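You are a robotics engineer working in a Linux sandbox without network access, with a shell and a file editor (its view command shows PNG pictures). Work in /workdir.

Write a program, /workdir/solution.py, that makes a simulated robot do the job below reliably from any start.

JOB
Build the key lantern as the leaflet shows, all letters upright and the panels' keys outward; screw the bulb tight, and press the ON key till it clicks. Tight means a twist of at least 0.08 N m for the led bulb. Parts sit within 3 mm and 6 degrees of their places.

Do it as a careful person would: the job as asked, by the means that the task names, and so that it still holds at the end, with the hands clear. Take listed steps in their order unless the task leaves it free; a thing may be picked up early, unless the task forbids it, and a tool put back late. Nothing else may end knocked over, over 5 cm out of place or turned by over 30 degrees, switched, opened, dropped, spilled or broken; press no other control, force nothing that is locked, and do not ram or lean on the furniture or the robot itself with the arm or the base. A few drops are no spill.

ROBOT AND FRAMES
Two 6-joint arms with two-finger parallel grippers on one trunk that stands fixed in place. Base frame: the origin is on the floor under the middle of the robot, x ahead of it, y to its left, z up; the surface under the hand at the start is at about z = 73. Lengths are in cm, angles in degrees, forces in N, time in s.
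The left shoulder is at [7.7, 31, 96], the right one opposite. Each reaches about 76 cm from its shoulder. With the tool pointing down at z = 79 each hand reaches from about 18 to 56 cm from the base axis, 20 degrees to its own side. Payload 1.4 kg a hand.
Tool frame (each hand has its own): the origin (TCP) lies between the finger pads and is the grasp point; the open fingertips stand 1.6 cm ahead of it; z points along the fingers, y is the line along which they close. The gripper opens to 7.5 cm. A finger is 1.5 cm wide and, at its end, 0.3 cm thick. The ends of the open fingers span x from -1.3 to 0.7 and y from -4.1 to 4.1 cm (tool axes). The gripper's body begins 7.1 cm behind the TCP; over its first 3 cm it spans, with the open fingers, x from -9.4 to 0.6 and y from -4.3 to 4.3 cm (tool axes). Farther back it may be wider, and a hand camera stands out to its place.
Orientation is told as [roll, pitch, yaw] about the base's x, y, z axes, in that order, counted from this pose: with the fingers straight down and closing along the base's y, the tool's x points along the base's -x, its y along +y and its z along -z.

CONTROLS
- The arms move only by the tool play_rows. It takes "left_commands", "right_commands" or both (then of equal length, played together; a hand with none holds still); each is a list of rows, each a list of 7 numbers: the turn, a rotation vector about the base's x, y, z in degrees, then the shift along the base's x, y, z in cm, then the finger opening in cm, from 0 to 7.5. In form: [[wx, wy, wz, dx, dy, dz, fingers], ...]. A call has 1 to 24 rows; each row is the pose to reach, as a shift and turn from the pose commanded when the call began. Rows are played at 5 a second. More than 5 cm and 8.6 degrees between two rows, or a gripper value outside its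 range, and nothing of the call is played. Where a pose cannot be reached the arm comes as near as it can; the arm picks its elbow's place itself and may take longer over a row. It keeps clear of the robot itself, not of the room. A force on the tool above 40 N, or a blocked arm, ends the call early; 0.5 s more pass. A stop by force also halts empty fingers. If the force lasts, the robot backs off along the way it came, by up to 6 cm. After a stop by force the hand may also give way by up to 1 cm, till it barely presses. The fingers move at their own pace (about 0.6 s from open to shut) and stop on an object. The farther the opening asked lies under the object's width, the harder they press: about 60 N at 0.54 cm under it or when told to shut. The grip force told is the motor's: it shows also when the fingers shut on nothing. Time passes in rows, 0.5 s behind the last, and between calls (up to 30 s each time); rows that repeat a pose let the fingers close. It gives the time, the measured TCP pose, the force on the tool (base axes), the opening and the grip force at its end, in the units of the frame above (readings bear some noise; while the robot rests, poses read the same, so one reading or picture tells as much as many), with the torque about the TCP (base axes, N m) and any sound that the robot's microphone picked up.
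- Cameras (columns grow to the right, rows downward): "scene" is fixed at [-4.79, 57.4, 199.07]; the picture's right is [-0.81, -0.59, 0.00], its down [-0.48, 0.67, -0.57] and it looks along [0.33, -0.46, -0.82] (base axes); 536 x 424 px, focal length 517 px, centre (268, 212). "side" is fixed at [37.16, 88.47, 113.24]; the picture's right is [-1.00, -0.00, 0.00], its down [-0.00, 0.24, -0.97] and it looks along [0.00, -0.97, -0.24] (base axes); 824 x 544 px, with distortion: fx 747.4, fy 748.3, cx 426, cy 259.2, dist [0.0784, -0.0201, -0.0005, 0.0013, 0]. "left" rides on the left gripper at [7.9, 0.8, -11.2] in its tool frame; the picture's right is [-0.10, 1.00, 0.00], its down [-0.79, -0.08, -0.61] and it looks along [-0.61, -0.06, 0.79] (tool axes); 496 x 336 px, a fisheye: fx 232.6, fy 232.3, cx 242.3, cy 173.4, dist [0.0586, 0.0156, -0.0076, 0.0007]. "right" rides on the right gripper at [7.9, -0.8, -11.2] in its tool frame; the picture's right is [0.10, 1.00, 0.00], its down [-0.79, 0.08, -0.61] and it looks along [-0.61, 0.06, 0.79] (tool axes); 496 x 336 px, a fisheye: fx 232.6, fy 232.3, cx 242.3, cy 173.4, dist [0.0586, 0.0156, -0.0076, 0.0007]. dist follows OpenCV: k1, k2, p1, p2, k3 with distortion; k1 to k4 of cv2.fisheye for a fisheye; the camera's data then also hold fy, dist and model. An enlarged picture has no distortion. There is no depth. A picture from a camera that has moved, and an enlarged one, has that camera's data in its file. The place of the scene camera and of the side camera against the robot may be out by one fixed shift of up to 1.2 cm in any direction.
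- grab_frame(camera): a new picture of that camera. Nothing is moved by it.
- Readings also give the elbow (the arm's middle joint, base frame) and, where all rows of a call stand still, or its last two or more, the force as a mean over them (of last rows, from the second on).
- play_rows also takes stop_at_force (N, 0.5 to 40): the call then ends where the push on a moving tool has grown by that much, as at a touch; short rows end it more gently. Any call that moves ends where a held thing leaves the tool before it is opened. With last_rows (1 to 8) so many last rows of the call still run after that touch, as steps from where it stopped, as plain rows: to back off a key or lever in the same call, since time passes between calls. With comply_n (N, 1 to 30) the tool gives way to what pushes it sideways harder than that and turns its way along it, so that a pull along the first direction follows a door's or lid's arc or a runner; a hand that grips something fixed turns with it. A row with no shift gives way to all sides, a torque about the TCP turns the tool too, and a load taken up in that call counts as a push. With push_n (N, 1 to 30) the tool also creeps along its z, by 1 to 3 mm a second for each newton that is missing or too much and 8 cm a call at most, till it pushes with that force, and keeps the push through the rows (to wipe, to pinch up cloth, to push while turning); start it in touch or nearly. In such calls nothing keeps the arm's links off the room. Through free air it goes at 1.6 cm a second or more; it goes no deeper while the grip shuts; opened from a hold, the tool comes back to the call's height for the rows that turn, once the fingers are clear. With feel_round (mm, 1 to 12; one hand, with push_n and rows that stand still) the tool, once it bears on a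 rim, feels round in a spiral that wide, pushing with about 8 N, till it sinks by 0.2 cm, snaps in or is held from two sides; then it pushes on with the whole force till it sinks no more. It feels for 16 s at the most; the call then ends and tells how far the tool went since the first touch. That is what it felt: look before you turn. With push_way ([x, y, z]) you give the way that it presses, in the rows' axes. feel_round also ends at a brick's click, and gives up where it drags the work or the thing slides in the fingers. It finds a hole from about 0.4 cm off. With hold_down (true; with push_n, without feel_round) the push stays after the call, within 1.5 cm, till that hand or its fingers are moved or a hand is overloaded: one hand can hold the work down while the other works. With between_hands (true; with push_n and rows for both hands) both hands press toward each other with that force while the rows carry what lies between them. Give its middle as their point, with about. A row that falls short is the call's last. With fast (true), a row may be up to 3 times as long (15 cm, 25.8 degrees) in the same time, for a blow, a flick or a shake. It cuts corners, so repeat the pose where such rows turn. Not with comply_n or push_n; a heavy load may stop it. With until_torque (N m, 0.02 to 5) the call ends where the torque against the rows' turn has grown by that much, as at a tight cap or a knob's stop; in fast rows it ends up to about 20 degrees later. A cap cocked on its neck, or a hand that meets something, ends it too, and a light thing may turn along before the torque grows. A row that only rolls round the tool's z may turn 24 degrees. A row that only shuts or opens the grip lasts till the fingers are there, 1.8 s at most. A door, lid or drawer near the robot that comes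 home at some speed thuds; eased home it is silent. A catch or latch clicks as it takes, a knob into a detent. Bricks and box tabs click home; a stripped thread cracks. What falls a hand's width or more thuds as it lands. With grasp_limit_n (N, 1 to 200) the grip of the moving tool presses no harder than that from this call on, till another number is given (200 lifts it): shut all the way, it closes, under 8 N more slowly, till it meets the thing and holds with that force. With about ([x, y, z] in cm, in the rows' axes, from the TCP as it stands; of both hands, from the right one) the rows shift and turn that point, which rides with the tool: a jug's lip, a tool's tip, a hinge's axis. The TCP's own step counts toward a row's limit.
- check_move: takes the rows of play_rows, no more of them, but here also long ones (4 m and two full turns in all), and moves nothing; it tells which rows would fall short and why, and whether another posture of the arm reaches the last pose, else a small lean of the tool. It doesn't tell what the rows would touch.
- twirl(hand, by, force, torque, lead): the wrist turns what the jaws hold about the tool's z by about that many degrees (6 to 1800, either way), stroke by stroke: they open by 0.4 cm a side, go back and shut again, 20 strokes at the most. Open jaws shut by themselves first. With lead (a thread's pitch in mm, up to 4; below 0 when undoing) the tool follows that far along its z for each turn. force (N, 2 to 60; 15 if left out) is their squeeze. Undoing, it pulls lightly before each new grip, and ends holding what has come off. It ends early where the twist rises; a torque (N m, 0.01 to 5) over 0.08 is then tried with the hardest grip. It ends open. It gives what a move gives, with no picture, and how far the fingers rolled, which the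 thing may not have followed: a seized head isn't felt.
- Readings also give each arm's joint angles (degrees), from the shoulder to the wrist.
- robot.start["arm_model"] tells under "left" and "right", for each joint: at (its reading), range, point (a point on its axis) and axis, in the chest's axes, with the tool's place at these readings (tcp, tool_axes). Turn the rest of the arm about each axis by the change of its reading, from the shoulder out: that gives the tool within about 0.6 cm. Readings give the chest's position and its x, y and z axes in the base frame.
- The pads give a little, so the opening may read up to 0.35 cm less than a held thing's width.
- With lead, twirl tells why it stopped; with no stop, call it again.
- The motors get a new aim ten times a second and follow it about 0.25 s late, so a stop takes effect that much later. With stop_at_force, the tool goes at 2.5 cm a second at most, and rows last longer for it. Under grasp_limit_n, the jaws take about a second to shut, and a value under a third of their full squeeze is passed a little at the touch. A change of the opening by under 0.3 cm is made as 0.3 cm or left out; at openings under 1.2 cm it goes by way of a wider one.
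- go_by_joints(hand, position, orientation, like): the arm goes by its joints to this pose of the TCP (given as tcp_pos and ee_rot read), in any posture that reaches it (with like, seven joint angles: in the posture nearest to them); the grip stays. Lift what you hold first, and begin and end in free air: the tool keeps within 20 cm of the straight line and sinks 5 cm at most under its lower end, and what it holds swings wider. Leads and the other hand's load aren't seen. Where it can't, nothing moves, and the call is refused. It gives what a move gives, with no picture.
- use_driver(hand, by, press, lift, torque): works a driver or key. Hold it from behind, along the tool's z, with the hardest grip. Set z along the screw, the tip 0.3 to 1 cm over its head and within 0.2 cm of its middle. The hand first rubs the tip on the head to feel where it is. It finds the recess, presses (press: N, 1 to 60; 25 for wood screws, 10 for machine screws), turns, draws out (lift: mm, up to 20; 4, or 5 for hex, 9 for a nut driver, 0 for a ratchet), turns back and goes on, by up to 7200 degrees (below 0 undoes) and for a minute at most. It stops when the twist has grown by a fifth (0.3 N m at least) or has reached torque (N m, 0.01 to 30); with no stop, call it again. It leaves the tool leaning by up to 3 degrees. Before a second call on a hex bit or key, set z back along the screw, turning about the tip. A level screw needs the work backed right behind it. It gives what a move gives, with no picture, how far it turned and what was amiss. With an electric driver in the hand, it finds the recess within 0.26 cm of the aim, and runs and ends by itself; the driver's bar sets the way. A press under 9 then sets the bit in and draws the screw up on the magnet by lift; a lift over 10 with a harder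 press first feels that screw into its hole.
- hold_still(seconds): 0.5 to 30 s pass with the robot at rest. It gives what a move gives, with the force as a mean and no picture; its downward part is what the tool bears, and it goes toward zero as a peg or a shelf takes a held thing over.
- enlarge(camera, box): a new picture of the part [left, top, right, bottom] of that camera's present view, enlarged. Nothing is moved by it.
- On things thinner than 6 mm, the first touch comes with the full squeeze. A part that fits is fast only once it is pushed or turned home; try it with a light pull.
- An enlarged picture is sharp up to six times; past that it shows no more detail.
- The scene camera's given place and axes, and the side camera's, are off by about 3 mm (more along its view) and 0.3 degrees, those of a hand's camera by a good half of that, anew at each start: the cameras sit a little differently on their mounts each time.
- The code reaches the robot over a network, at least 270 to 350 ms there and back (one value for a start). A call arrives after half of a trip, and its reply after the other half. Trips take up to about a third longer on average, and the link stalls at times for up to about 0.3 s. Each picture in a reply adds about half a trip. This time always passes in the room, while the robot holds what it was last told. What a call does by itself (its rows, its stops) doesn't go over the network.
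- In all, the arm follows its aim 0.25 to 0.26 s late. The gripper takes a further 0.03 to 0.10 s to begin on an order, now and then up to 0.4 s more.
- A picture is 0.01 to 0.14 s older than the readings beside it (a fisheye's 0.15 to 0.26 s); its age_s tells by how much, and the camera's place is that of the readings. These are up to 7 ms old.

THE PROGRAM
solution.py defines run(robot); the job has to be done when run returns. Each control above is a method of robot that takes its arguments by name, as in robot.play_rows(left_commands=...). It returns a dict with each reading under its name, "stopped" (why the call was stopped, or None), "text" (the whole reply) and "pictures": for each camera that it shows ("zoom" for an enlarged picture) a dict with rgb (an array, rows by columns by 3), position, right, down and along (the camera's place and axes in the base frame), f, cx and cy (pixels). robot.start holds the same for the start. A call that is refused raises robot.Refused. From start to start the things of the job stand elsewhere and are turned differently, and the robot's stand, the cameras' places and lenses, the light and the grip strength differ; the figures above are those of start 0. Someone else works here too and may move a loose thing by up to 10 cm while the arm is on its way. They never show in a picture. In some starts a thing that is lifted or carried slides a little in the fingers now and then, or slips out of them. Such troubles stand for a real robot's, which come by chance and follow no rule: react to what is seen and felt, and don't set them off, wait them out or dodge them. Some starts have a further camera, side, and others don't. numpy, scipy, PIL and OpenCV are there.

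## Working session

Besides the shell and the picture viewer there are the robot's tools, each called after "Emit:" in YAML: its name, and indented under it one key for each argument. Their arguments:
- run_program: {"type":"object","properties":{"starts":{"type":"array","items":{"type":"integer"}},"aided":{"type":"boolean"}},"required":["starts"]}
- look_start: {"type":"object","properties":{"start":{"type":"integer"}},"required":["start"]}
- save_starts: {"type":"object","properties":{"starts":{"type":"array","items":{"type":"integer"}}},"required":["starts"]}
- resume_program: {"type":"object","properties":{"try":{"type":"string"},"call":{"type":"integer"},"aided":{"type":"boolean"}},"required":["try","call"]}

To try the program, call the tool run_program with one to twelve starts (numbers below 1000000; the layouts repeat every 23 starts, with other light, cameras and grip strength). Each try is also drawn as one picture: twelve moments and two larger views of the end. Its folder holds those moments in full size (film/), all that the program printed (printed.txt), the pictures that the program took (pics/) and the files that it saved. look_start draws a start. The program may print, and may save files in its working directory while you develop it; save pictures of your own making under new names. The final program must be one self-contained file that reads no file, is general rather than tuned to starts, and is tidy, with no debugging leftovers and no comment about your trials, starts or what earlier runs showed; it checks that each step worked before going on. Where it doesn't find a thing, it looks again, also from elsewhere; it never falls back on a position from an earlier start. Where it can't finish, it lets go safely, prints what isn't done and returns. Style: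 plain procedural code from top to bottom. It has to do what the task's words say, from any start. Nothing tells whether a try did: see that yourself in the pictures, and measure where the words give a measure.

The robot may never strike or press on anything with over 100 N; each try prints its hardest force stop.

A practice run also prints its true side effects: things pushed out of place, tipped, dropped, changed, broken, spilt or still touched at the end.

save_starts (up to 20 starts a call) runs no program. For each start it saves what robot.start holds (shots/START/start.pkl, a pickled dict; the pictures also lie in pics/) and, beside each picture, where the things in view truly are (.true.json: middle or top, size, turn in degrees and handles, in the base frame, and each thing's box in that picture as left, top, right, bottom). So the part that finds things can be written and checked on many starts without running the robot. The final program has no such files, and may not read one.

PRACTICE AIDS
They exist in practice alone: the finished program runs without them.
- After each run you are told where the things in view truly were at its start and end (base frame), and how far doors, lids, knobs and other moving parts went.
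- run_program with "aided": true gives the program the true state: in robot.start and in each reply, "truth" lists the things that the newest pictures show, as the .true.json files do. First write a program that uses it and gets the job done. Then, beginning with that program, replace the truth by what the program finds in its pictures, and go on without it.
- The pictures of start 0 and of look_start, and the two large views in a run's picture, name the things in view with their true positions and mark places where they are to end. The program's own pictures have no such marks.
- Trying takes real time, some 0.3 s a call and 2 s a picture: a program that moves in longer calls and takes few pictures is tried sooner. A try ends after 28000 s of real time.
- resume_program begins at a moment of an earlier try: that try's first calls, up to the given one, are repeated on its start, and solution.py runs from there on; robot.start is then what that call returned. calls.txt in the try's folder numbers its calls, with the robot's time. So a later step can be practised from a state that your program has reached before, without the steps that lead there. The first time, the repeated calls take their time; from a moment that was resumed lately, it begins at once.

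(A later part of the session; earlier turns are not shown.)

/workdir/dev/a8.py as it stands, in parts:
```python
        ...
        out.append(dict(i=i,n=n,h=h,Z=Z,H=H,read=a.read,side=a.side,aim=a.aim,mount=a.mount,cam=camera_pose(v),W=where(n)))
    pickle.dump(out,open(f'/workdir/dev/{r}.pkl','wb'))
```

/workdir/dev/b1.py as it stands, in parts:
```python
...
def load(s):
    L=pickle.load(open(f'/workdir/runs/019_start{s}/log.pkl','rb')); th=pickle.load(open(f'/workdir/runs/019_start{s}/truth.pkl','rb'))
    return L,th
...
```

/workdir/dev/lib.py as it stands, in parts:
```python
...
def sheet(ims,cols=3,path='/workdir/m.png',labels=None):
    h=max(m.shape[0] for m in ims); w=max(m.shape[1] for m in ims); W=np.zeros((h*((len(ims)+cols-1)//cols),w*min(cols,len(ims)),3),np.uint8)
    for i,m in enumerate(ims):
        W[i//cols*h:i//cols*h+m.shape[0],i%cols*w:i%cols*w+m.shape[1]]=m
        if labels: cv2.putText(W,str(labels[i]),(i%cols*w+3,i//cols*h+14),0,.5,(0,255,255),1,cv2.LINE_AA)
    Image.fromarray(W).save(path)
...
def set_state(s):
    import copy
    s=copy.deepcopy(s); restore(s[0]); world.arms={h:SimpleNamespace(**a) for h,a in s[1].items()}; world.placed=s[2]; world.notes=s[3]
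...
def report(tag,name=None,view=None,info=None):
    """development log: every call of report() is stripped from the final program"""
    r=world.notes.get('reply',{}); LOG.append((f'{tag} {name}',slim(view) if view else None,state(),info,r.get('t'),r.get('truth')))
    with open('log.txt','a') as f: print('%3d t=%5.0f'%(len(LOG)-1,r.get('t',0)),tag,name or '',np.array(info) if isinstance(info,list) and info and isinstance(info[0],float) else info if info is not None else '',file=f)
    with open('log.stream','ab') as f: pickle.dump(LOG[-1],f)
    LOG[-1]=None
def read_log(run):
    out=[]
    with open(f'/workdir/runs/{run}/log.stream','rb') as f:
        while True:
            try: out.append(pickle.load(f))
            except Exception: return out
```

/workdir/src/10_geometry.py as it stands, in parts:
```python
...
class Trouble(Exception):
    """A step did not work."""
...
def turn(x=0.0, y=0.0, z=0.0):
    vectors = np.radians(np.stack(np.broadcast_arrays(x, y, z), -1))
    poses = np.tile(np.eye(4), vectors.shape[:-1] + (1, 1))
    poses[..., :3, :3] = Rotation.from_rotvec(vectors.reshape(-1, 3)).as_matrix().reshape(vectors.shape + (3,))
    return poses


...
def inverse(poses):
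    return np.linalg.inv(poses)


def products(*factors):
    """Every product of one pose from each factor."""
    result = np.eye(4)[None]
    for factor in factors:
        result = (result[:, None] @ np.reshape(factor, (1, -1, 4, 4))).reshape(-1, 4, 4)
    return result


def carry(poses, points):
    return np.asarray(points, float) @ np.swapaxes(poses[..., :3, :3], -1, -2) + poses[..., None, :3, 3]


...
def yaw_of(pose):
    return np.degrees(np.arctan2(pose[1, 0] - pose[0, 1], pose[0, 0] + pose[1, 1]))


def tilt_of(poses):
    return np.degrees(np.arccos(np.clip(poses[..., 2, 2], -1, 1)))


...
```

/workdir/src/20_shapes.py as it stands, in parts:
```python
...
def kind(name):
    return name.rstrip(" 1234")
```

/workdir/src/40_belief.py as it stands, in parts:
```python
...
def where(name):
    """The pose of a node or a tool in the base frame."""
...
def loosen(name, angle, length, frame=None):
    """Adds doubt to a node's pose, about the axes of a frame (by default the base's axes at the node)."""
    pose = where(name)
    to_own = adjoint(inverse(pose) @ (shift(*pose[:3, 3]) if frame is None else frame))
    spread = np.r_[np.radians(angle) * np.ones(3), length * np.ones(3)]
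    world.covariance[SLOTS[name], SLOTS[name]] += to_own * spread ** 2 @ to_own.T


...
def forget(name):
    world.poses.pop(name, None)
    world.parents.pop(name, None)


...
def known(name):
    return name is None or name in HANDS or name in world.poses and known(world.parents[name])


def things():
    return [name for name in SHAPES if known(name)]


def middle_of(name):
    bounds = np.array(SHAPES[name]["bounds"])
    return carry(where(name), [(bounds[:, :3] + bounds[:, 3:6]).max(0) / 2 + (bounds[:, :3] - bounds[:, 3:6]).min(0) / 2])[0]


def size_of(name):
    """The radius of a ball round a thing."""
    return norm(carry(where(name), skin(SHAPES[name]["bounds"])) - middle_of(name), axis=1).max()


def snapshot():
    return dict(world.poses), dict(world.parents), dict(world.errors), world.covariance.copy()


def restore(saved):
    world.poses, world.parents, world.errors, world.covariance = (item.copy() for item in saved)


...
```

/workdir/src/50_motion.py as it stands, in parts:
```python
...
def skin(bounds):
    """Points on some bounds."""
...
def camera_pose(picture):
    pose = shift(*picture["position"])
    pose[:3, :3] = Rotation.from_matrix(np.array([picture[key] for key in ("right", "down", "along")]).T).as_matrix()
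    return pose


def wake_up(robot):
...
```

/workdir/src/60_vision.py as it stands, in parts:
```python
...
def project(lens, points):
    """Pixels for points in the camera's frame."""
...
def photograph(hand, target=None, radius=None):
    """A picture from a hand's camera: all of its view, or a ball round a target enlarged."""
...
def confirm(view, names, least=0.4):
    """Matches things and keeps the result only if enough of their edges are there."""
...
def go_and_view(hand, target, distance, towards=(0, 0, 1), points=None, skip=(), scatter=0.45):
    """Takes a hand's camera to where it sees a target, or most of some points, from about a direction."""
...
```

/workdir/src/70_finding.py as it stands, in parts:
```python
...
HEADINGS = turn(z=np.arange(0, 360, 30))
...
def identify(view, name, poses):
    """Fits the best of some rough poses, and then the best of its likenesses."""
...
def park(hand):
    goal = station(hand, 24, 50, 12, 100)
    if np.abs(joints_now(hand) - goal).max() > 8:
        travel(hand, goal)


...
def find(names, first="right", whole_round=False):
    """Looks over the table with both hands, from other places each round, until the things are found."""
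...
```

```bash
cd /workdir; head -12 runs/020_start47/calls.txt | cut -c1-200; tail -3 runs/020_start47/calls.txt | cut -c1-200; ls runs/020_start47; du -sh runs; df -h . | tail -1; cat runs/020_start47/log.txt | cut -c1-150 | head -20; python - <<'E'
import json,glob,pickle,numpy as np
print([np.round(pickle.load(open(f'/workdir/shots/{s}/start.pkl','rb'))[h+'_tcp_pos'][:2]).tolist() for s in range(23) for h in('left','right')])
E
```

```text
1 1.0 s go_by_joints
2 2.0 s go_by_joints
3 4.8 s play_rows
4 7.4 s play_rows
5 7.8 s grab_frame
6 10.4 s play_rows
7 10.8 s grab_frame
8 11.5 s enlarge
9 12.7 s enlarge
10 14.4 s enlarge
11 15.4 s enlarge
12 16.8 s enlarge
39 67.3 s play_rows
40 67.6 s grab_frame
41 68.5 s enlarge
calls.txt
film
film.png
log.stream
log.txt
pics
printed.txt
solution.py
997M	runs
/dev/vda        252G  2.6G   79G   4% /
  0 t=   10 search plinth [0.84 0.41 0.36 0.34]
  1 t=   10 search leaflet [0.99]
  2 t=   10 search roof [0.53]
  3 t=   10 search keycap [0.81 0.8  0.8  0.76]
  4 t=   10 search tube [0.47]
  5 t=   10 search bulb [0.32]
  6 t=   10 search bulb [0.41]
  7 t=   21 search tube [0.56]
  8 t=   21 search tube [0.2]
  9 t=   21 search bulb [0.22]
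 10 t=   21 search bulb [0.23]
 11 t=   31 search panel board [0.67]
 12 t=   31 search tube [0.8]
 13 t=   42 search bulb [0.78]
 14 t=   53 search post board [0.66]
 15 t=   53 search frame [0.77]
 16 t=   67 search roof [0.76]
 17 t=   67 done  {'plinth': ([46.6, -8.1, 75.8], -86, 0), 'post board': ([51.2, -39.2, 74.5], -84, 0), 'panel board': ([51.5, 20.7, 75.0], -89, 1), '
[[27.0, 45.0], [31.0, -54.0], [35.0, 19.0], [28.0, -44.0], [26.0, 58.0], [30.0, -40.0], [30.0, 14.0], [27.0, -45.0], [30.0, 26.0], [26.0, -5.0], [26.0, 46.0], [26.0, -47.0], [32.0, 10.0], [26.0, -46.0], [32.0, 24.0], [28.0, -43.0], [25.0, 48.0], [27.0, -45.0], [29.0, 41.0], [32.0, -23.0], [34.0, 19.0], [27.0, -46.0], [32.0, 53.0], [27.0, -45.0], [33.0, 22.0], [27.0, -45.0], [25.0, 48.0], [28.0, -44.0], [32.0, 24.0], [29.0, -43.0], [31.0, 11.0], [26.0, -47.0], [23.0, 50.0], [29.0, -42.0], [31.0, 24.0], [29.0, -42.0], [31.0, 24.0], [30.0, -39.0], [27.0, 45.0], [26.0, -48.0], [22.0, 51.0], [29.0, -41.0], [25.0, 59.0], [30.0, -40.0], [25.0, 48.0], [27.0, -45.0]]
```

```bash
cd /workdir; cat > dev/top.py <<'E'
from lib import *
ims=[]
for s in map(int,sys.argv[1:]):
    p=pickle.load(open(f'/workdir/shots/{s}/start.pkl','rb'))['pictures']['scene']; C=camera_pose(p)
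    X,Y=np.meshgrid(np.arange(85,10,-.4),np.arange(60,-70,-.4),indexing='ij'); P=np.stack([X,Y,0*X+73],-1)
    at=project(p,carry(inverse(C),P.reshape(-1,3))).reshape(X.shape+(2,)).astype(np.float32); im=cv2.remap(p['rgb'],at,None,cv2.INTER_LINEAR)
    for x in(20,30): im[int((85-x)/.4),::4]=(0,0,255)
    ims.append(im)
sheet(ims,4,labels=sys.argv[1:])
E
cd dev; python top.py 0 1 2 3 5 6 7 9 11 13 15 17 19 20 21 22
```

```text
(no output)
```

View /workdir/m.png

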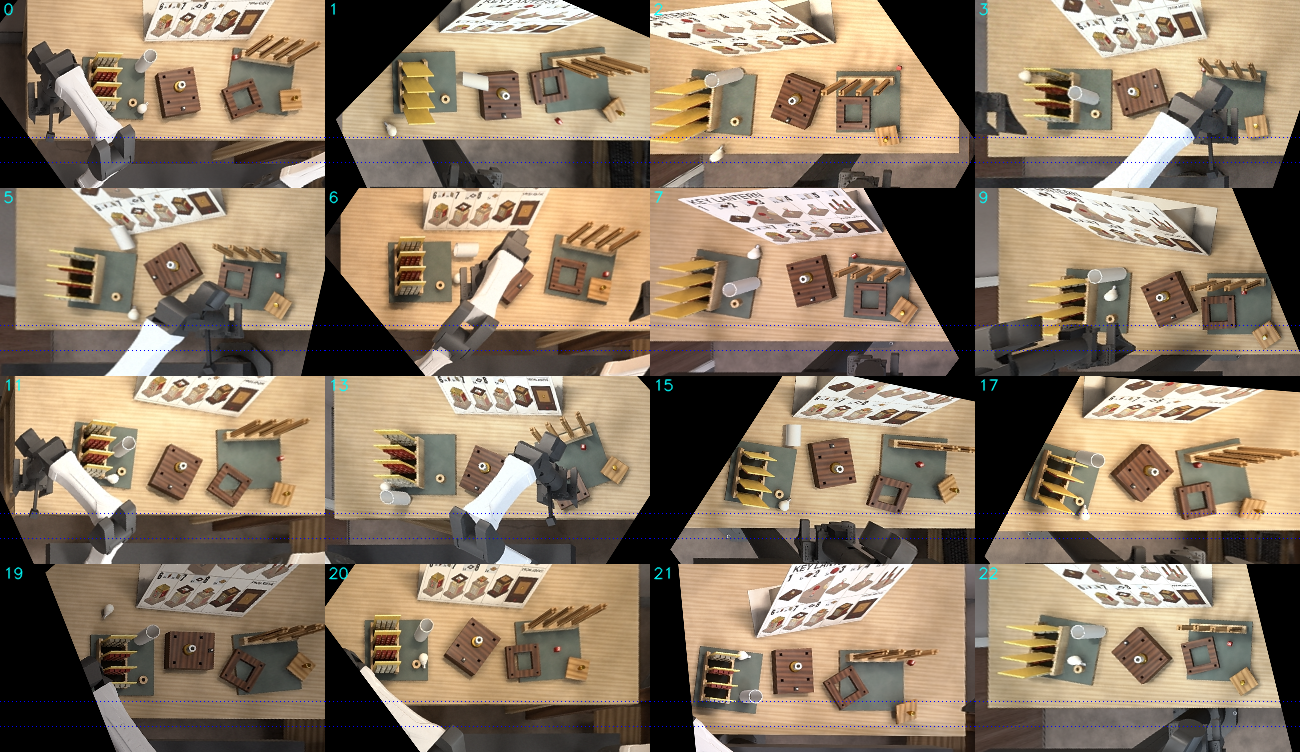

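```bash
cd /workdir; cat >> src/70_finding.py <<'E'


def nearer_hand(point):
    return HANDS[int(point[1] < 0)]


def resting(name):
    """The pose believed of a thing, and every way that it could rest there."""
    poses = products(HEADINGS, np.array(RESTS[name][0]))
    poses[:, :3, 3] += middle_of(name) - carry(poses, carry(inverse(where(name)), [middle_of(name)]))[:, 0]
    return np.r_[[where(name)], poses]


def close_view(name, towards=(0, 0, 1), hand=None):
    """Takes a camera to a thing and returns an enlarged picture of it."""
    middle = middle_of(name)
    hand = hand or nearer_hand(middle)
    park(HANDS[hand == "left"])
    points = carry(where(name), skin(SHAPES[name]["bounds"]))
    go_and_view(hand, middle, 19 + size_of(name), towards, points + (0, 0, 0.2), [name])
    return photograph(hand, middle, size_of(name) + 2)


def examine(name):
    """Makes sure how a loose thing lies, on close pictures from two sides, and seeks it anew if it is gone."""
    agreed = 0
    for attempt in range(6):
        if not known(name):
            find([name], nearer_hand(world.notes.get("last seen", (0, -1))))
        before, towards = where(name), carry(turn(z=110 * attempt), [(-0.45, -0.3, 1)])[0]
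        view = close_view(name, towards)
        if agreed:
            saved = snapshot()
            loosen(name, 2, 0.15)
            if confirm(view, [name], 0.6):
                report("examined", name, view)
                return
            restore(saved)
        agreed = identify(view, name, resting(name) if size_of(name) < 5.5 else [before])[0]
        if not agreed and attempt % 2:
            world.notes["last seen"] = before[:3, 3]
            forget(name)
    raise Trouble(f"cannot make out how the {name} lies")
E
cat >> dev/lib.py <<'E'
class Counted:
    """the robot, counting calls as calls.txt does"""
    def __init__(s,r,n=0): s.__dict__.update(r=r,n=n,start=r.start,Refused=r.Refused)
    def __getattr__(s,k):
        def f(**a):
            s.n+=1; world.notes['calls']=s.n; r=getattr(s.r,k)(**a)
            with open('texts.txt','a') as o: print(s.n,k,{x:y for x,y in a.items() if 'commands' not in x},[len(y) for x,y in a.items() if 'commands' in x],' | '.join(l for l in r.get('text','').split('\n') if not any(w in l for w in('joint angles','elbow','chest','truth')))[:900],file=o)
            return r
        return f
def begin(robot):
    """wakes up, or takes the state of an earlier run (resume.txt: 'run logindex') when resumed"""
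    if robot.start['t']<0.5: wake_up(Counted(robot)); return False
    for line in open('/workdir/resume.txt'):
        run,i=line.split()
        if run.split('start')[1]==os.getcwd().split('start')[1].split('_')[0]: break
    e=read_log(run)[int(i)]; set_state(e[2]); world.robot=Counted(robot,world.notes['calls']); world.notes['reply']=robot.start
    return True
E
sed -i "s/print('%3d t=%5.0f'%(len(LOG)-1,r.get('t',0)),/print('%3d c%s t=%.0f'%(len(LOG)-1,world.notes.get('calls'),r.get('t',0)),/" dev/lib.py
cat > solution.py <<'E'
import sys,os; sys.path.insert(0,'/workdir/dev')
import lib
from lib import *
def run(robot):
    begin(robot); t=time.process_time()
    try:
        find([*STANDING,'frame','roof','keycap','tube','bulb'],whole_round=True)
        for n in ('keycap','frame','roof','bulb','tube'): examine(n)
    except Trouble as e: print(e)
    report('done',None,None,{n:(middle_of(n).round(1).tolist(),round(yaw_of(where(n))),round(tilt_of(where(n)))) for n in things() if kind(n)==n})
    print('cpu',time.process_time()-t)
E
```

```text
(no output)
```

Emit:
run_program:
  starts: [1,2,3,5,6,7,13,14,15,19,22]

```text
start 1: the program ran to its end; ended at 96 s after 50 calls; force stops 0; side effects: none; picture: runs/021_start1/film.png
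truly, at the start (base frame, cm): lantern plinth middle [47.7, -7.4, 75.7], turned -85.0 degrees; frosted tube middle [54.3, 3.5, 77.1], turned 62.0 degrees; corner post middle [60.9, -29.1, 81.1], turned 96.0 degrees; corner post middle [61.4, -34.6, 81.1], turned 6.0 degrees; corner post middle [62.0, -40.2, 81.1], turned 96.0 degrees; corner post middle [62.6, -45.8, 81.1], turned -174.0 degrees; cream key panel middle [43.1, 26.1, 79.4], turned -88.0 degrees; red key panel middle [48.5, 26.3, 79.4], turned -88.0 degrees; cream key panel middle [59.2, 26.7, 79.4], turned -88.0 degrees; red key panel middle [53.9, 26.5, 79.4], turned -88.0 degrees; top frame middle [51.3, -26.9, 74.5], turned 11.0 degrees; lantern roof middle [41.8, -52.5, 75.4], turned 42.0 degrees; led bulb middle [34.4, 35.2, 74.4], turned -140.0 degrees; red keycap middle [36.8, -31.7, 73.7], turned 35.0 degrees; panel board middle [52.0, 21.4, 74.9], turned -88.0 degrees; post board middle [53.0, -38.3, 74.5], turned -84.0 degrees
truly, at the end (base frame, cm): lantern plinth middle [47.7, -7.4, 75.7], turned -85.0 degrees; frosted tube middle [54.3, 3.5, 77.1], turned 62.0 degrees; corner post middle [60.9, -29.1, 81.1], turned 96.0 degrees; corner post middle [61.4, -34.6, 81.1], turned 6.0 degrees; corner post middle [62.0, -40.2, 81.1], turned 96.0 degrees; corner post middle [62.6, -45.8, 81.1], turned -174.0 degrees; cream key panel middle [43.1, 26.1, 79.4], turned -88.0 degrees; red key panel middle [48.5, 26.3, 79.4], turned -88.0 degrees; cream key panel middle [59.2, 26.7, 79.4], turned -88.0 degrees; red key panel middle [53.9, 26.5, 79.4], turned -88.0 degrees; top frame middle [51.3, -26.9, 74.5], turned 11.0 degrees; lantern roof middle [41.8, -52.5, 75.4], turned 42.0 degrees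; led bulb middle [34.4, 35.2, 74.4], turned -140.0 degrees; red keycap middle [36.8, -31.7, 73.7], turned 35.0 degrees; panel board middle [52.0, 21.4, 74.9], turned -88.0 degrees; lantern leaflet middle [81.1, -5.7, 86.3], turned -91.0 degrees
cpu 13.504322048

start 2: the program ran to its end; ended at 98 s after 50 calls; force stops 0; side effects: none; picture: runs/021_start2/film.png
truly, at the start (base frame, cm): lantern plinth middle [45.6, -2.5, 75.7], turned -110.0 degrees; frosted tube middle [55.8, 22.0, 77.9], turned -18.0 degrees; corner post middle [53.5, -20.6, 81.1], turned 90.0 degrees; corner post middle [53.5, -26.2, 81.1], turned 0.0 degrees; corner post middle [53.5, -31.8, 81.1], turned 90.0 degrees; corner post middle [53.5, -37.4, 81.1], turned 180.0 degrees; cream key panel middle [36.2, 34.1, 79.4], turned -95.0 degrees; red key panel middle [41.6, 33.6, 79.4], turned -95.0 degrees; cream key panel middle [52.3, 32.6, 79.4], turned -95.0 degrees; red key panel middle [46.9, 33.1, 79.4], turned -95.0 degrees; top frame middle [40.8, -23.8, 74.5], turned -90.0 degrees; lantern roof middle [31.7, -36.9, 75.4], turned -172.0 degrees; led bulb middle [25.4, 28.4, 74.4], turned 40.0 degrees; red keycap middle [58.2, -41.2, 73.9], turned -9.0 degrees; post board middle [44.8, -29.0, 74.5], turned -90.0 degrees; panel board middle [44.5, 28.3, 74.9], turned -95.0 degrees
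truly, at the end (base frame, cm): lantern plinth middle [45.6, -2.5, 75.7], turned -110.0 degrees; frosted tube middle [55.8, 22.0, 77.9], turned -18.0 degrees; corner post middle [53.5, -20.6, 81.1], turned 90.0 degrees; corner post middle [53.5, -26.2, 81.1], turned 0.0 degrees; corner post middle [53.5, -31.8, 81.1], turned 90.0 degrees; corner post middle [53.5, -37.4, 81.1], turned 180.0 degrees; cream key panel middle [36.2, 34.1, 79.4], turned -95.0 degrees; red key panel middle [41.6, 33.6, 79.4], turned -95.0 degrees; cream key panel middle [52.3, 32.6, 79.4], turned -95.0 degrees; red key panel middle [46.9, 33.1, 79.4], turned -95.0 degrees; top frame middle [40.8, -23.8, 74.5], turned -90.0 degrees; lantern roof middle [31.7, -36.9, 75.4], turned -172.0 degrees; led bulb middle [25.4, 28.4, 74.4], turned 40.0 degrees; red keycap middle [58.2, -41.2, 73.9], turned -9.0 degrees; lantern leaflet middle [74.6, 6.0, 86.3], turned -83.0 degrees; panel board middle [44.5, 28.3, 74.9], turned -95.0 degrees
cpu 14.212445746

start 3: the program ran to its end; ended at 104 s after 53 calls; force stops 0; side effects: none; picture: runs/021_start3/film.png
truly, at the start (base frame, cm): lantern plinth middle [48.5, -8.3, 75.7], turned 17.0 degrees; frosted tube middle [46.5, 11.3, 77.9], turned -24.0 degrees; corner post middle [56.1, -35.9, 81.1], turned 84.0 degrees; corner post middle [55.5, -41.5, 81.1], turned -6.0 degrees; corner post middle [54.9, -47.0, 81.1], turned 84.0 degrees; corner post middle [54.3, -52.6, 81.1], turned 174.0 degrees; cream key panel middle [37.6, 21.9, 79.4], turned -91.0 degrees; red key panel middle [43.0, 21.9, 79.4], turned -91.0 degrees; cream key panel middle [53.8, 21.7, 79.4], turned -91.0 degrees; red key panel middle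 [48.4, 21.8, 79.4], turned -91.0 degrees; top frame middle [42.0, -32.3, 74.5], turned 45.0 degrees; lantern roof middle [35.1, -53.0, 75.5], turned 9.0 degrees; led bulb middle [56.1, 36.9, 74.4], turned -99.0 degrees; red keycap middle [57.5, -32.5, 74.6], turned -23.0 degrees; post board middle [46.5, -43.3, 74.5], turned -96.0 degrees; panel board middle [46.3, 16.8, 74.9], turned -91.0 degrees
truly, at the end (base frame, cm): lantern plinth middle [48.5, -8.3, 75.7], turned 17.0 degrees; frosted tube middle [46.5, 11.3, 77.9], turned -24.0 degrees; corner post middle [56.1, -35.9, 81.1], turned 84.0 degrees; corner post middle [55.5, -41.5, 81.1], turned -6.0 degrees; corner post middle [54.9, -47.0, 81.1], turned 84.0 degrees; corner post middle [54.3, -52.6, 81.1], turned 174.0 degrees; cream key panel middle [37.6, 21.9, 79.4], turned -91.0 degrees; red key panel middle [43.0, 21.9, 79.4], turned -91.0 degrees; cream key panel middle [53.8, 21.7, 79.4], turned -91.0 degrees; red key panel middle [48.4, 21.8, 79.4], turned -91.0 degrees; top frame middle [42.0, -32.3, 74.5], turned 45.0 degrees; lantern roof middle [35.1, -53.0, 75.5], turned 9.0 degrees; led bulb middle [56.1, 36.9, 74.4], turned -99.0 degrees; red keycap middle [57.5, -32.5, 74.6], turned -23.0 degrees; panel board middle [46.3, 16.8, 74.9], turned -91.0 degrees; lantern leaflet middle [75.9, -11.2, 86.3], turned -80.0 degrees
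cpu 14.455003606

start 5: the program ran to its end; ended at 99 s after 52 calls; force stops 0; side effects: none; picture: runs/021_start5/film.png
truly, at the start (base frame, cm): lantern plinth middle [52.7, -10.7, 75.7], turned -149.0 degrees; frosted tube middle [64.3, 7.4, 77.2], turned 39.0 degrees; corner post middle [58.1, -34.0, 81.1], turned 86.0 degrees; corner post middle [57.6, -39.6, 81.1], turned -4.0 degrees; corner post middle [57.2, -45.2, 81.1], turned 86.0 degrees; corner post middle [56.8, -50.8, 81.1], turned 176.0 degrees; cream key panel middle [40.3, 24.4, 79.4], turned -96.0 degrees; red key panel middle [45.7, 23.8, 79.4], turned -96.0 degrees; cream key panel middle [56.4, 22.6, 79.4], turned -96.0 degrees; red key panel middle [51.1, 23.2, 79.4], turned -96.0 degrees; top frame middle [48.3, -34.9, 74.5], turned -100.0 degrees; lantern roof middle [38.3, -52.0, 75.5], turned -32.0 degrees; led bulb middle [35.6, 5.2, 74.4], turned -68.0 degrees; red keycap middle [50.1, -52.0, 74.6], turned 7.0 degrees; post board middle [48.7, -41.7, 74.5], turned -94.0 degrees; panel board middle [48.5, 18.4, 74.9], turned -96.0 degrees
truly, at the end (base frame, cm): lantern plinth middle [52.7, -10.7, 75.7], turned -149.0 degrees; frosted tube middle [64.3, 7.4, 77.2], turned 39.0 degrees; corner post middle [58.1, -34.0, 81.1], turned 86.0 degrees; corner post middle [57.6, -39.6, 81.1], turned -4.0 degrees; corner post middle [57.2, -45.2, 81.1], turned 86.0 degrees; corner post middle [56.8, -50.8, 81.1], turned 176.0 degrees; cream key panel middle [40.3, 24.4, 79.4], turned -96.0 degrees; red key panel middle [45.7, 23.8, 79.4], turned -96.0 degrees; cream key panel middle [56.4, 22.6, 79.4], turned -96.0 degrees; red key panel middle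 [51.1, 23.2, 79.4], turned -96.0 degrees; top frame middle [48.3, -34.9, 74.5], turned -100.0 degrees; lantern roof middle [38.3, -52.0, 75.5], turned -32.0 degrees; led bulb middle [35.6, 5.2, 74.4], turned -68.0 degrees; red keycap middle [50.1, -52.0, 74.6], turned 7.0 degrees; panel board middle [48.5, 18.4, 74.9], turned -96.0 degrees; lantern leaflet middle [79.8, -8.2, 86.3], turned -79.0 degrees
cpu 14.127866207

start 6: the program ran to its end; ended at 93 s after 50 calls; force stops 0; side effects: none; picture: runs/021_start6/film.png
truly, at the start (base frame, cm): lantern plinth middle [49.2, -10.3, 75.7], turned -41.0 degrees; frosted tube middle [59.4, 4.7, 75.4], turned 0.0 degrees; corner post middle [62.4, -34.9, 81.1], turned 79.0 degrees; corner post middle [61.3, -40.3, 81.1], turned -11.0 degrees; corner post middle [60.3, -45.8, 81.1], turned 79.0 degrees; corner post middle [59.2, -51.3, 81.1], turned 169.0 degrees; cream key panel middle [42.7, 27.2, 79.4], turned -89.0 degrees; red key panel middle [48.1, 27.3, 79.4], turned -89.0 degrees; cream key panel middle [58.9, 27.5, 79.4], turned -89.0 degrees; red key panel middle [53.5, 27.4, 79.4], turned -89.0 degrees; top frame middle [49.3, -35.5, 74.5], turned -101.0 degrees; lantern roof middle [43.9, -47.7, 75.5], turned -101.0 degrees; led bulb middle [48.7, 6.6, 74.4], turned -35.0 degrees; red keycap middle [50.0, -50.5, 74.6], turned 168.0 degrees; panel board middle [51.5, 22.4, 74.9], turned -89.0 degrees; post board middle [52.3, -41.4, 74.5], turned -101.0 degrees
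truly, at the end (base frame, cm): lantern plinth middle [49.2, -10.3, 75.7], turned -41.0 degrees; frosted tube middle [59.4, 4.7, 75.4], turned 0.0 degrees; corner post middle [62.4, -34.9, 81.1], turned 79.0 degrees; corner post middle [61.3, -40.3, 81.1], turned -11.0 degrees; corner post middle [60.3, -45.8, 81.1], turned 79.0 degrees; corner post middle [59.2, -51.3, 81.1], turned 169.0 degrees; cream key panel middle [42.7, 27.2, 79.4], turned -89.0 degrees; red key panel middle [48.1, 27.3, 79.4], turned -89.0 degrees; cream key panel middle [58.9, 27.5, 79.4], turned -89.0 degrees; red key panel middle [53.5, 27.4, 79.4], turned -89.0 degrees; top frame middle [49.3, -35.5, 74.5], turned -101.0 degrees; lantern roof middle [43.9, -47.7, 75.5], turned -101.0 degrees; led bulb middle [48.7, 6.6, 74.4], turned -35.0 degrees; red keycap middle [50.0, -50.5, 74.6], turned 168.0 degrees; panel board middle [51.5, 22.4, 74.9], turned -89.0 degrees; lantern leaflet middle [77.9, -0.1, 86.3], turned -90.0 degrees
cpu 13.558077347000001

start 7: the program ran to its end; ended at 84 s after 42 calls; force stops 0; side effects: none; picture: runs/021_start7/film.png
truly, at the start (base frame, cm): lantern plinth middle [48.8, -5.9, 75.7], turned -76.0 degrees; frosted tube middle [47.6, 17.8, 77.9], turned -85.0 degrees; corner post middle [54.3, -23.7, 81.1], turned 85.0 degrees; corner post middle [53.8, -29.3, 81.1], turned -5.0 degrees; corner post middle [53.3, -34.8, 81.1], turned 85.0 degrees; corner post middle [52.8, -40.4, 81.1], turned 175.0 degrees; cream key panel middle [39.3, 36.6, 79.4], turned -100.0 degrees; red key panel middle [44.6, 35.7, 79.4], turned -100.0 degrees; cream key panel middle [55.3, 33.8, 79.4], turned -100.0 degrees; red key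 panel middle [50.0, 34.8, 79.4], turned -100.0 degrees; top frame middle [41.4, -28.8, 74.5], turned 88.0 degrees; lantern roof middle [37.1, -42.1, 75.5], turned -35.0 degrees; led bulb middle [60.1, 16.7, 74.4], turned -86.0 degrees; red keycap middle [58.4, -22.4, 74.2], turned -54.0 degrees; post board middle [44.9, -31.3, 74.5], turned -95.0 degrees; panel board middle [47.1, 30.2, 74.9], turned -100.0 degrees
truly, at the end (base frame, cm): lantern plinth middle [48.8, -5.9, 75.7], turned -76.0 degrees; frosted tube middle [47.6, 17.8, 77.9], turned -85.0 degrees; corner post middle [54.3, -23.7, 81.1], turned 85.0 degrees; corner post middle [53.8, -29.3, 81.1], turned -5.0 degrees; corner post middle [53.3, -34.8, 81.1], turned 85.0 degrees; corner post middle [52.8, -40.4, 81.1], turned 175.0 degrees; cream key panel middle [39.3, 36.6, 79.4], turned -100.0 degrees; red key panel middle [44.6, 35.7, 79.4], turned -100.0 degrees; cream key panel middle [55.3, 33.8, 79.4], turned -100.0 degrees; red key panel middle [50.0, 34.8, 79.4], turned -100.0 degrees; top frame middle [41.4, -28.8, 74.5], turned 88.0 degrees; lantern roof middle [37.1, -42.1, 75.5], turned -35.0 degrees; led bulb middle [60.1, 16.7, 74.4], turned -86.0 degrees; red keycap middle [58.4, -22.4, 74.2], turned -54.0 degrees; lantern leaflet middle [74.7, -11.2, 86.3], turned -83.0 degrees; post board middle [44.9, -31.3, 74.5], turned -95.0 degrees
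cannot make out how the keycap lies
cpu 19.566863457

start 13: the program ran to its end; ended at 100 s after 52 calls; force stops 0; side effects: none; picture: runs/021_start13/film.png
truly, at the start (base frame, cm): lantern plinth middle [45.8, -7.0, 75.7], turned -112.0 degrees; frosted tube middle [35.5, 25.9, 77.5], turned -92.0 degrees; corner post middle [56.5, -30.4, 81.1], turned 109.0 degrees; corner post middle [58.3, -35.7, 81.1], turned 19.0 degrees; corner post middle [60.2, -41.0, 81.1], turned 109.0 degrees; corner post middle [62.0, -46.3, 81.1], turned -161.0 degrees; cream key panel middle [41.0, 23.0, 79.4], turned -90.0 degrees; red key panel middle [46.4, 23.0, 79.4], turned -90.0 degrees; cream key panel middle [57.2, 23.0, 79.4], turned -90.0 degrees; red key panel middle [51.8, 23.0, 79.4], turned -90.0 degrees; top frame middle [40.0, -39.2, 74.5], turned 26.0 degrees; lantern roof middle [47.3, -57.6, 75.3], turned 147.0 degrees; led bulb middle [41.5, 31.9, 74.4], turned 37.0 degrees; red keycap middle [56.2, -45.1, 74.6], turned -2.0 degrees; post board middle [51.0, -41.2, 74.5], turned -71.0 degrees
truly, at the end (base frame, cm): lantern plinth middle [45.8, -7.0, 75.7], turned -112.0 degrees; frosted tube middle [35.5, 25.9, 77.5], turned -92.0 degrees; corner post middle [56.5, -30.4, 81.1], turned 109.0 degrees; corner post middle [58.3, -35.7, 81.1], turned 19.0 degrees; corner post middle [60.2, -41.0, 81.1], turned 109.0 degrees; corner post middle [62.0, -46.3, 81.1], turned -161.0 degrees; cream key panel middle [41.0, 23.0, 79.4], turned -90.0 degrees; red key panel middle [46.4, 23.0, 79.4], turned -90.0 degrees; cream key panel middle [57.2, 23.0, 79.4], turned -90.0 degrees; red key panel middle [51.8, 23.0, 79.4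], turned -90.0 degrees; top frame middle [40.0, -39.2, 74.5], turned 26.0 degrees; lantern roof middle [47.3, -57.6, 75.3], turned 147.0 degrees; led bulb middle [41.5, 31.9, 74.4], turned 37.0 degrees; red keycap middle [56.2, -45.1, 74.6], turned -2.0 degrees; panel board middle [49.8, 18.0, 74.9], turned -90.0 degrees; post board middle [51.0, -41.2, 74.5], turned -71.0 degrees
cpu 14.992584436

start 14: the program ran to its end; ended at 65 s after 35 calls; force stops 0; side effects: none; picture: runs/021_start14/film.png
truly, at the start (base frame, cm): lantern plinth middle [48.7, -2.9, 75.7], turned 13.0 degrees; frosted tube middle [43.3, 17.3, 77.9], turned 105.0 degrees; corner post middle [53.5, -20.6, 81.1], turned 90.0 degrees; corner post middle [53.5, -26.2, 81.1], turned 0.0 degrees; corner post middle [53.5, -31.8, 81.1], turned 90.0 degrees; corner post middle [53.5, -37.4, 81.1], turned 180.0 degrees; cream key panel middle [35.8, 29.1, 79.4], turned -91.0 degrees; red key panel middle [41.2, 29.0, 79.4], turned -91.0 degrees; cream key panel middle [51.9, 28.7, 79.4], turned -91.0 degrees; red key panel middle [46.5, 28.8, 79.4], turned -91.0 degrees; top frame middle [35.2, -26.5, 74.5], turned 47.0 degrees; lantern roof middle [34.0, -42.8, 75.3], turned 91.0 degrees; led bulb middle [31.6, 18.0, 75.0], turned -161.0 degrees; red keycap middle [59.3, -20.5, 73.9], turned 96.0 degrees; panel board middle [44.4, 23.9, 74.9], turned -91.0 degrees; post board middle [44.8, -29.0, 74.5], turned -90.0 degrees
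truly, at the end (base frame, cm): lantern plinth middle [48.7, -2.9, 75.7], turned 13.0 degrees; frosted tube middle [43.3, 17.3, 77.9], turned 105.0 degrees; corner post middle [53.5, -20.6, 81.1], turned 90.0 degrees; corner post middle [53.5, -26.2, 81.1], turned 0.0 degrees; corner post middle [53.5, -31.8, 81.1], turned 90.0 degrees; corner post middle [53.5, -37.4, 81.1], turned 180.0 degrees; cream key panel middle [35.8, 29.1, 79.4], turned -91.0 degrees; red key panel middle [41.2, 29.0, 79.4], turned -91.0 degrees; cream key panel middle [51.9, 28.7, 79.4], turned -91.0 degrees; red key panel middle [46.5, 28.8, 79.4], turned -91.0 degrees; top frame middle [35.2, -26.5, 74.5], turned 47.0 degrees; lantern roof middle [34.0, -42.8, 75.3], turned 91.0 degrees; led bulb middle [31.6, 18.0, 75.0], turned -161.0 degrees; red keycap middle [59.3, -20.5, 73.9], turned 96.0 degrees; post board middle [44.8, -29.0, 74.5], turned -90.0 degrees; lantern leaflet middle [74.4, 6.5, 86.3], turned -76.0 degrees
the right camera finds no place to look from
cpu 11.172370063999999

start 15: the program ran to its end; ended at 111 s after 64 calls; force stops 0; side effects: none; picture: runs/021_start15/film.png
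truly, at the start (base frame, cm): lantern plinth middle [50.0, -10.5, 75.7], turned 100.0 degrees; frosted tube middle [60.8, 4.6, 75.4], turned 88.0 degrees; corner post middle [57.5, -35.3, 81.1], turned 86.0 degrees; corner post middle [57.1, -40.9, 81.1], turned -4.0 degrees; corner post middle [56.7, -46.5, 81.1], turned 86.0 degrees; corner post middle [56.3, -52.1, 81.1], turned 176.0 degrees; cream key panel middle [37.2, 22.6, 79.4], turned -99.0 degrees; red key panel middle [42.6, 21.8, 79.4], turned -99.0 degrees; cream key panel middle [53.2, 20.2, 79.4], turned -99.0 degrees; red key panel middle [47.9, 21.0, 79.4], turned -99.0 degrees; top frame middle [37.7, -32.8, 74.4], turned -14.0 degrees; lantern roof middle [40.0, -55.5, 75.5], turned 118.0 degrees; led bulb middle [34.5, 7.5, 75.3], turned -95.0 degrees; red keycap middle [49.3, -44.6, 74.6], turned 118.0 degrees; panel board middle [45.1, 16.4, 74.9], turned -99.0 degrees; post board middle [48.2, -43.1, 74.5], turned -94.0 degrees
truly, at the end (base frame, cm): lantern plinth middle [50.0, -10.5, 75.7], turned 100.0 degrees; frosted tube middle [60.8, 4.6, 75.4], turned 88.0 degrees; corner post middle [57.5, -35.3, 81.1], turned 86.0 degrees; corner post middle [57.1, -40.9, 81.1], turned -4.0 degrees; corner post middle [56.7, -46.5, 81.1], turned 86.0 degrees; corner post middle [56.3, -52.1, 81.1], turned 176.0 degrees; cream key panel middle [37.2, 22.6, 79.4], turned -99.0 degrees; red key panel middle [42.6, 21.8, 79.4], turned -99.0 degrees; cream key panel middle [53.2, 20.2, 79.4], turned -99.0 degrees; red key panel middle [47.9, 21.0, 79.4], turned -99.0 degrees; top frame middle [37.7, -32.8, 74.4], turned -14.0 degrees; lantern roof middle [40.0, -55.5, 75.5], turned 118.0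 degrees; led bulb middle [34.5, 7.5, 75.3], turned -95.0 degrees; red keycap middle [49.3, -44.6, 74.6], turned 118.0 degrees; panel board middle [45.1, 16.4, 74.9], turned -99.0 degrees; lantern leaflet middle [75.3, -18.0, 86.3], turned -96.0 degrees
cpu 15.367251647

start 19: the program ran to its end; ended at 154 s after 82 calls; force stops 0; side effects: none; picture: runs/021_start19/film.png
truly, at the start (base frame, cm): lantern plinth middle [50.1, -12.6, 75.7], turned -2.0 degrees; frosted tube middle [55.1, 6.1, 77.9], turned -34.0 degrees; corner post middle [54.1, -34.9, 81.1], turned 96.0 degrees; corner post middle [54.6, -40.5, 81.1], turned 6.0 degrees; corner post middle [55.2, -46.1, 81.1], turned 96.0 degrees; corner post middle [55.7, -51.6, 81.1], turned -174.0 degrees; cream key panel middle [36.0, 18.0, 79.4], turned -90.0 degrees; red key panel middle [41.4, 18.0, 79.4], turned -90.0 degrees; cream key panel middle [52.2, 18.0, 79.4], turned -90.0 degrees; red key panel middle [46.8, 18.0, 79.4], turned -90.0 degrees; top frame middle [42.7, -33.5, 74.5], turned -30.0 degrees; lantern roof middle [44.2, -56.1, 75.5], turned -129.0 degrees; led bulb middle [65.4, 19.3, 74.4], turned -140.0 degrees; red keycap middle [57.7, -55.4, 74.6], turned 161.0 degrees; post board middle [46.2, -44.1, 74.5], turned -84.0 degrees; panel board middle [44.8, 13.0, 74.9], turned -90.0 degrees
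truly, at the end (base frame, cm): lantern plinth middle [50.1, -12.6, 75.7], turned -2.0 degrees; frosted tube middle [55.1, 6.1, 77.9], turned -34.0 degrees; corner post middle [54.1, -34.9, 81.1], turned 96.0 degrees; corner post middle [54.6, -40.5, 81.1], turned 6.0 degrees; corner post middle [55.2, -46.1, 81.1], turned 96.0 degrees; corner post middle [55.7, -51.6, 81.1], turned -174.0 degrees; cream key panel middle [36.0, 18.0, 79.4], turned -90.0 degrees; red key panel middle [41.4, 18.0, 79.4], turned -90.0 degrees; cream key panel middle [52.2, 18.0, 79.4], turned -90.0 degrees; red key panel middle [46.8, 18.0, 79.4], turned -90.0 degrees; top frame middle [42.7, -33.5, 74.5], turned -30.0 degrees; lantern roof middle [44.2, -56.1, 75.5], turned -129.0 degrees; led bulb middle [65.4, 19.3, 74.4], turned -140.0 degrees; red keycap middle [57.7, -55.4, 74.6], turned 161.0 degrees; panel board middle [44.8, 13.0, 74.9], turned -90.0 degrees; post board middle [46.2, -44.1, 74.5], turned -84.0 degrees
cannot find the panel board
cpu 13.725390004

start 22: the program crashed; ended at 97 s after 53 calls; force stops 0; side effects: none; picture: runs/021_start22/film.png
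truly, at the start (base frame, cm): lantern plinth middle [50.0, -8.9, 75.7], turned 134.0 degrees; frosted tube middle [59.3, 8.7, 77.9], turned 65.0 degrees; corner post middle [60.8, -30.7, 81.1], turned 87.0 degrees; corner post middle [60.6, -36.3, 81.1], turned -3.0 degrees; corner post middle [60.3, -41.9, 81.1], turned 87.0 degrees; corner post middle [60.0, -47.4, 81.1], turned 177.0 degrees; cream key panel middle [44.2, 28.5, 79.4], turned -100.0 degrees; red key panel middle [49.5, 27.6, 79.4], turned -100.0 degrees; cream key panel middle [60.2, 25.6, 79.4], turned -100.0 degrees; red key panel middle [54.9, 26.6, 79.4], turned -100.0 degrees; top frame middle [49.8, -31.6, 74.5], turned -77.0 degrees; lantern roof middle [39.8, -48.6, 75.5], turned -146.0 degrees; led bulb middle [47.6, 15.8, 75.3], turned -165.0 degrees; red keycap middle [54.4, -43.0, 74.6], turned -106.0 degrees; post board middle [51.7, -38.7, 74.5], turned -93.0 degrees; panel board middle [52.0, 22.0, 74.9], turned -100.0 degrees
truly, at the end (base frame, cm): lantern plinth middle [50.0, -8.9, 75.7], turned 134.0 degrees; frosted tube middle [59.3, 8.7, 77.9], turned 65.0 degrees; corner post middle [60.8, -30.7, 81.1], turned 87.0 degrees; corner post middle [60.6, -36.3, 81.1], turned -3.0 degrees; corner post middle [60.3, -41.9, 81.1], turned 87.0 degrees; corner post middle [60.0, -47.4, 81.1], turned 177.0 degrees; cream key panel middle [44.2, 28.5, 79.4], turned -100.0 degrees; red key panel middle [49.5, 27.6, 79.4], turned -100.0 degrees; cream key panel middle [60.2, 25.6, 79.4], turned -100.0 degrees; red key panel middle [54.9, 26.6, 79.4], turned -100.0 degrees; top frame middle [49.8, -31.6, 74.5], turned -77.0 degrees; lantern roof middle [39.8, -48.6, 75.5], turned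 -146.0 degrees; led bulb middle [47.6, 15.8, 75.3], turned -165.0 degrees; red keycap middle [54.4, -43.0, 74.6], turned -106.0 degrees; panel board middle [52.0, 22.0, 74.9], turned -100.0 degrees; lantern leaflet middle [78.3, -14.4, 86.3], turned -89.0 degrees
Traceback (most recent call last):
  File "solution.py", line 7, in run
    find([*STANDING,'frame','roof','keycap','tube','bulb'],whole_round=True)
    ~~~~^^^^^^^^^^^^^^^^^^^^^^^^^^^^^^^^^^^^^^^^^^^^^^^^^^^^^^^^^^^^^^^^^^^^
  File "/workdir/src/70_finding.py", line 170, in find
    park(HANDS[hand == "left"])
    ~~~~^^^^^^^^^^^^^^^^^^^^^^^
  File "/workdir/src/70_finding.py", line 150, in park
    travel(hand, goal)
    ~~~~~~^^^^^^^^^^^^
  File "/workdir/src/50_motion.py", line 207, in travel
    drive(hand, np.concatenate([np.r_[leg, leg[-1:]] for leg in legs]), opening)
    ~~~~~^^^^^^^^^^^^^^^^^^^^^^^^^^^^^^^^^^^^^^^^^^^^^^^^^^^^^^^^^^^^^^^^^^^^^^^
  File "/workdir/src/50_motion.py", line 154, in drive
    stopped = play(hand, aims_for(hand, path), opening)
  File "/workdir/src/50_motion.py", line 128, in play
    stopped = take_readings(world.robot.play_rows(**{f"{hand}_commands": rows.tolist()}, **options))
                            ~~~~~~~~~~~~~~~~~~~~~^^^^^^^^^^^^^^^^^^^^^^^^^^^^^^^^^^^^^^^^^^^^^^^^^^
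  File "/workdir/dev/lib.py", line 61, in f
    s.n+=1; world.notes['calls']=s.n; r=getattr(s.r,k)(**a)
                                        ~~~~~~~~~~~~~~^^^^^
Refused: row 4 steps farther than a row can; nothing moved
```

```bash
cd /workdir; for s in 1 2 3 5 6 13 15; do grep -E "examined|done" runs/021_start$s/log.txt | tail -1 | sed 's/.*keycap/'$s' keycap/' | cut -c1-200; done; grep -E "keycap" runs/021_start7/log.txt | cut -c1-80; grep -E "board|plinth" runs/021_start19/log.txt | cut -c1-80; tail -3 runs/021_start14/log.txt | cut -c1-80; tail -2 runs/021_start22/texts.txt
```

```text
1 keycap': ([34.8, -32.2, 73.2], 34, 2), 'bulb': ([34.3, 34.7, 74.6], -35, 72), 'tube': ([53.2, 2.0, 77.3], -6, 59), 'frame': ([49.7, -27.7, 74.4], -170, 1), 'roof': ([39.7, -53.3, 75.7], 131, 14), 'l
2 keycap': ([57.6, -40.6, 73.2], 171, 94), 'bulb': ([24.4, 28.3, 74.8], -98, 74), 'tube': ([55.1, 21.4, 78.1], 156, 1), 'frame': ([39.8, -23.4, 74.4], -90, 0), 'roof': ([30.8, -36.6, 75.5], 8, 11), 'l
3 keycap': ([57.3, -32.0, 74.0], -22, 2), 'bulb': ([55.1, 37.4, 74.4], -88, 74), 'tube': ([45.7, 11.6, 78.1], 97, 0), 'frame': ([41.8, -32.1, 74.5], 45, 1), 'roof': ([34.9, -52.9, 76.0], 10, 1), 'leaf
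5 keycap': ([49.5, -50.8, 74.1], 7, 1), 'bulb': ([34.0, 4.8, 74.6], -86, 74), 'tube': ([63.0, 7.0, 77.3], 90, 57), 'frame': ([47.3, -33.9, 74.6], -99, 1), 'roof': ([37.5, -51.2, 76.0], -121, 1), 'leaf
6 keycap': ([49.0, -51.0, 74.0], 167, 1), 'bulb': ([48.4, 5.7, 74.5], -168, 77), 'tube': ([59.2, 3.5, 75.5], 180, 89), 'frame': ([48.5, -36.3, 74.4], 169, 1), 'roof': ([42.9, -48.6, 75.9], -102, 2), '
13 keycap': ([55.5, -44.7, 73.9], -2, 2), 'bulb': ([40.5, 31.8, 74.3], -95, 76), 'tube': ([34.5, 25.8, 77.5], -87, 13), 'frame': ([39.1, -39.1, 74.8], -64, 1), 'roof': ([46.8, -57.4, 75.7], -123, 8), 
15 keycap': ([54.4, -42.4, 74.5], 121, 2), 'bulb': ([35.1, 9.1, 75.3], -136, 74), 'tube': ([62.0, 7.6, 75.5], -89, 90), 'frame': ([41.8, -31.1, 74.5], -102, 6), 'roof': ([45.4, -54.0, 76.2], -149, 9),
  6 c16 t=21 identify keycap [0.72 0.21]
 11 c32 t=55 identify keycap [0.63 0.24]
 12 c34 t=64 identify keycap [0.6  0.16]
 13 c36 t=68 identify keycap [0.78 3.25]
 14 c38 t=73 identify keycap [0.68 0.1 ]
 15 c40 t=77 identify keycap [0.64 0.65]
 16 c42 t=84 identify keycap [0.8  2.77]
 17 c42 t=84 done  {'plinth': ([48.6, -6.1, 75.8], -75, 0), 'post board': ([44.4
  0 c6 t=7 identify plinth [0.84 1.69]
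  1 c7 t=7 identify post board [ 0.78 22.47]
  9 c82 t=154 done  {'plinth': ([50.6, -11.9, 75.8], -1, 0), 'post board': ([44.
 11 c22 t=26 identify bulb [0.84 6.68]
 12 c35 t=64 identify keycap [  0. -inf]
 13 c35 t=64 done  {'plinth': ([49.2, -0.9, 75.8], 16, 0), 'post board': ([46.4,
51 play_rows {} [16] t: 95.5 | left_tcp_pos: [44.15, 0.33, 97.89] | left_ee_rot: [1.0, -15.1, -36.4] | left_force: [1.5, -0.4, 0.0] | left_torque: [-0.01, 0.0, 0.03] | left_gripper_width: 7.49 | left_grip_force: 0.1 | right_tcp_pos: [19.84, -12.72, 97.03] | right_ee_rot: [0.8, -2.6, 45.9] | right_force: [-0.4, -1.7, -0.8] | right_torque: [0.01, -0.01, -0.01] | right_gripper_width: 7.49 | right_grip_force: 0.1 | right joints allow a turn about the tool's z of: [120.0, -130.0]
52 grab_frame {'camera': 'right'} [] taken
```

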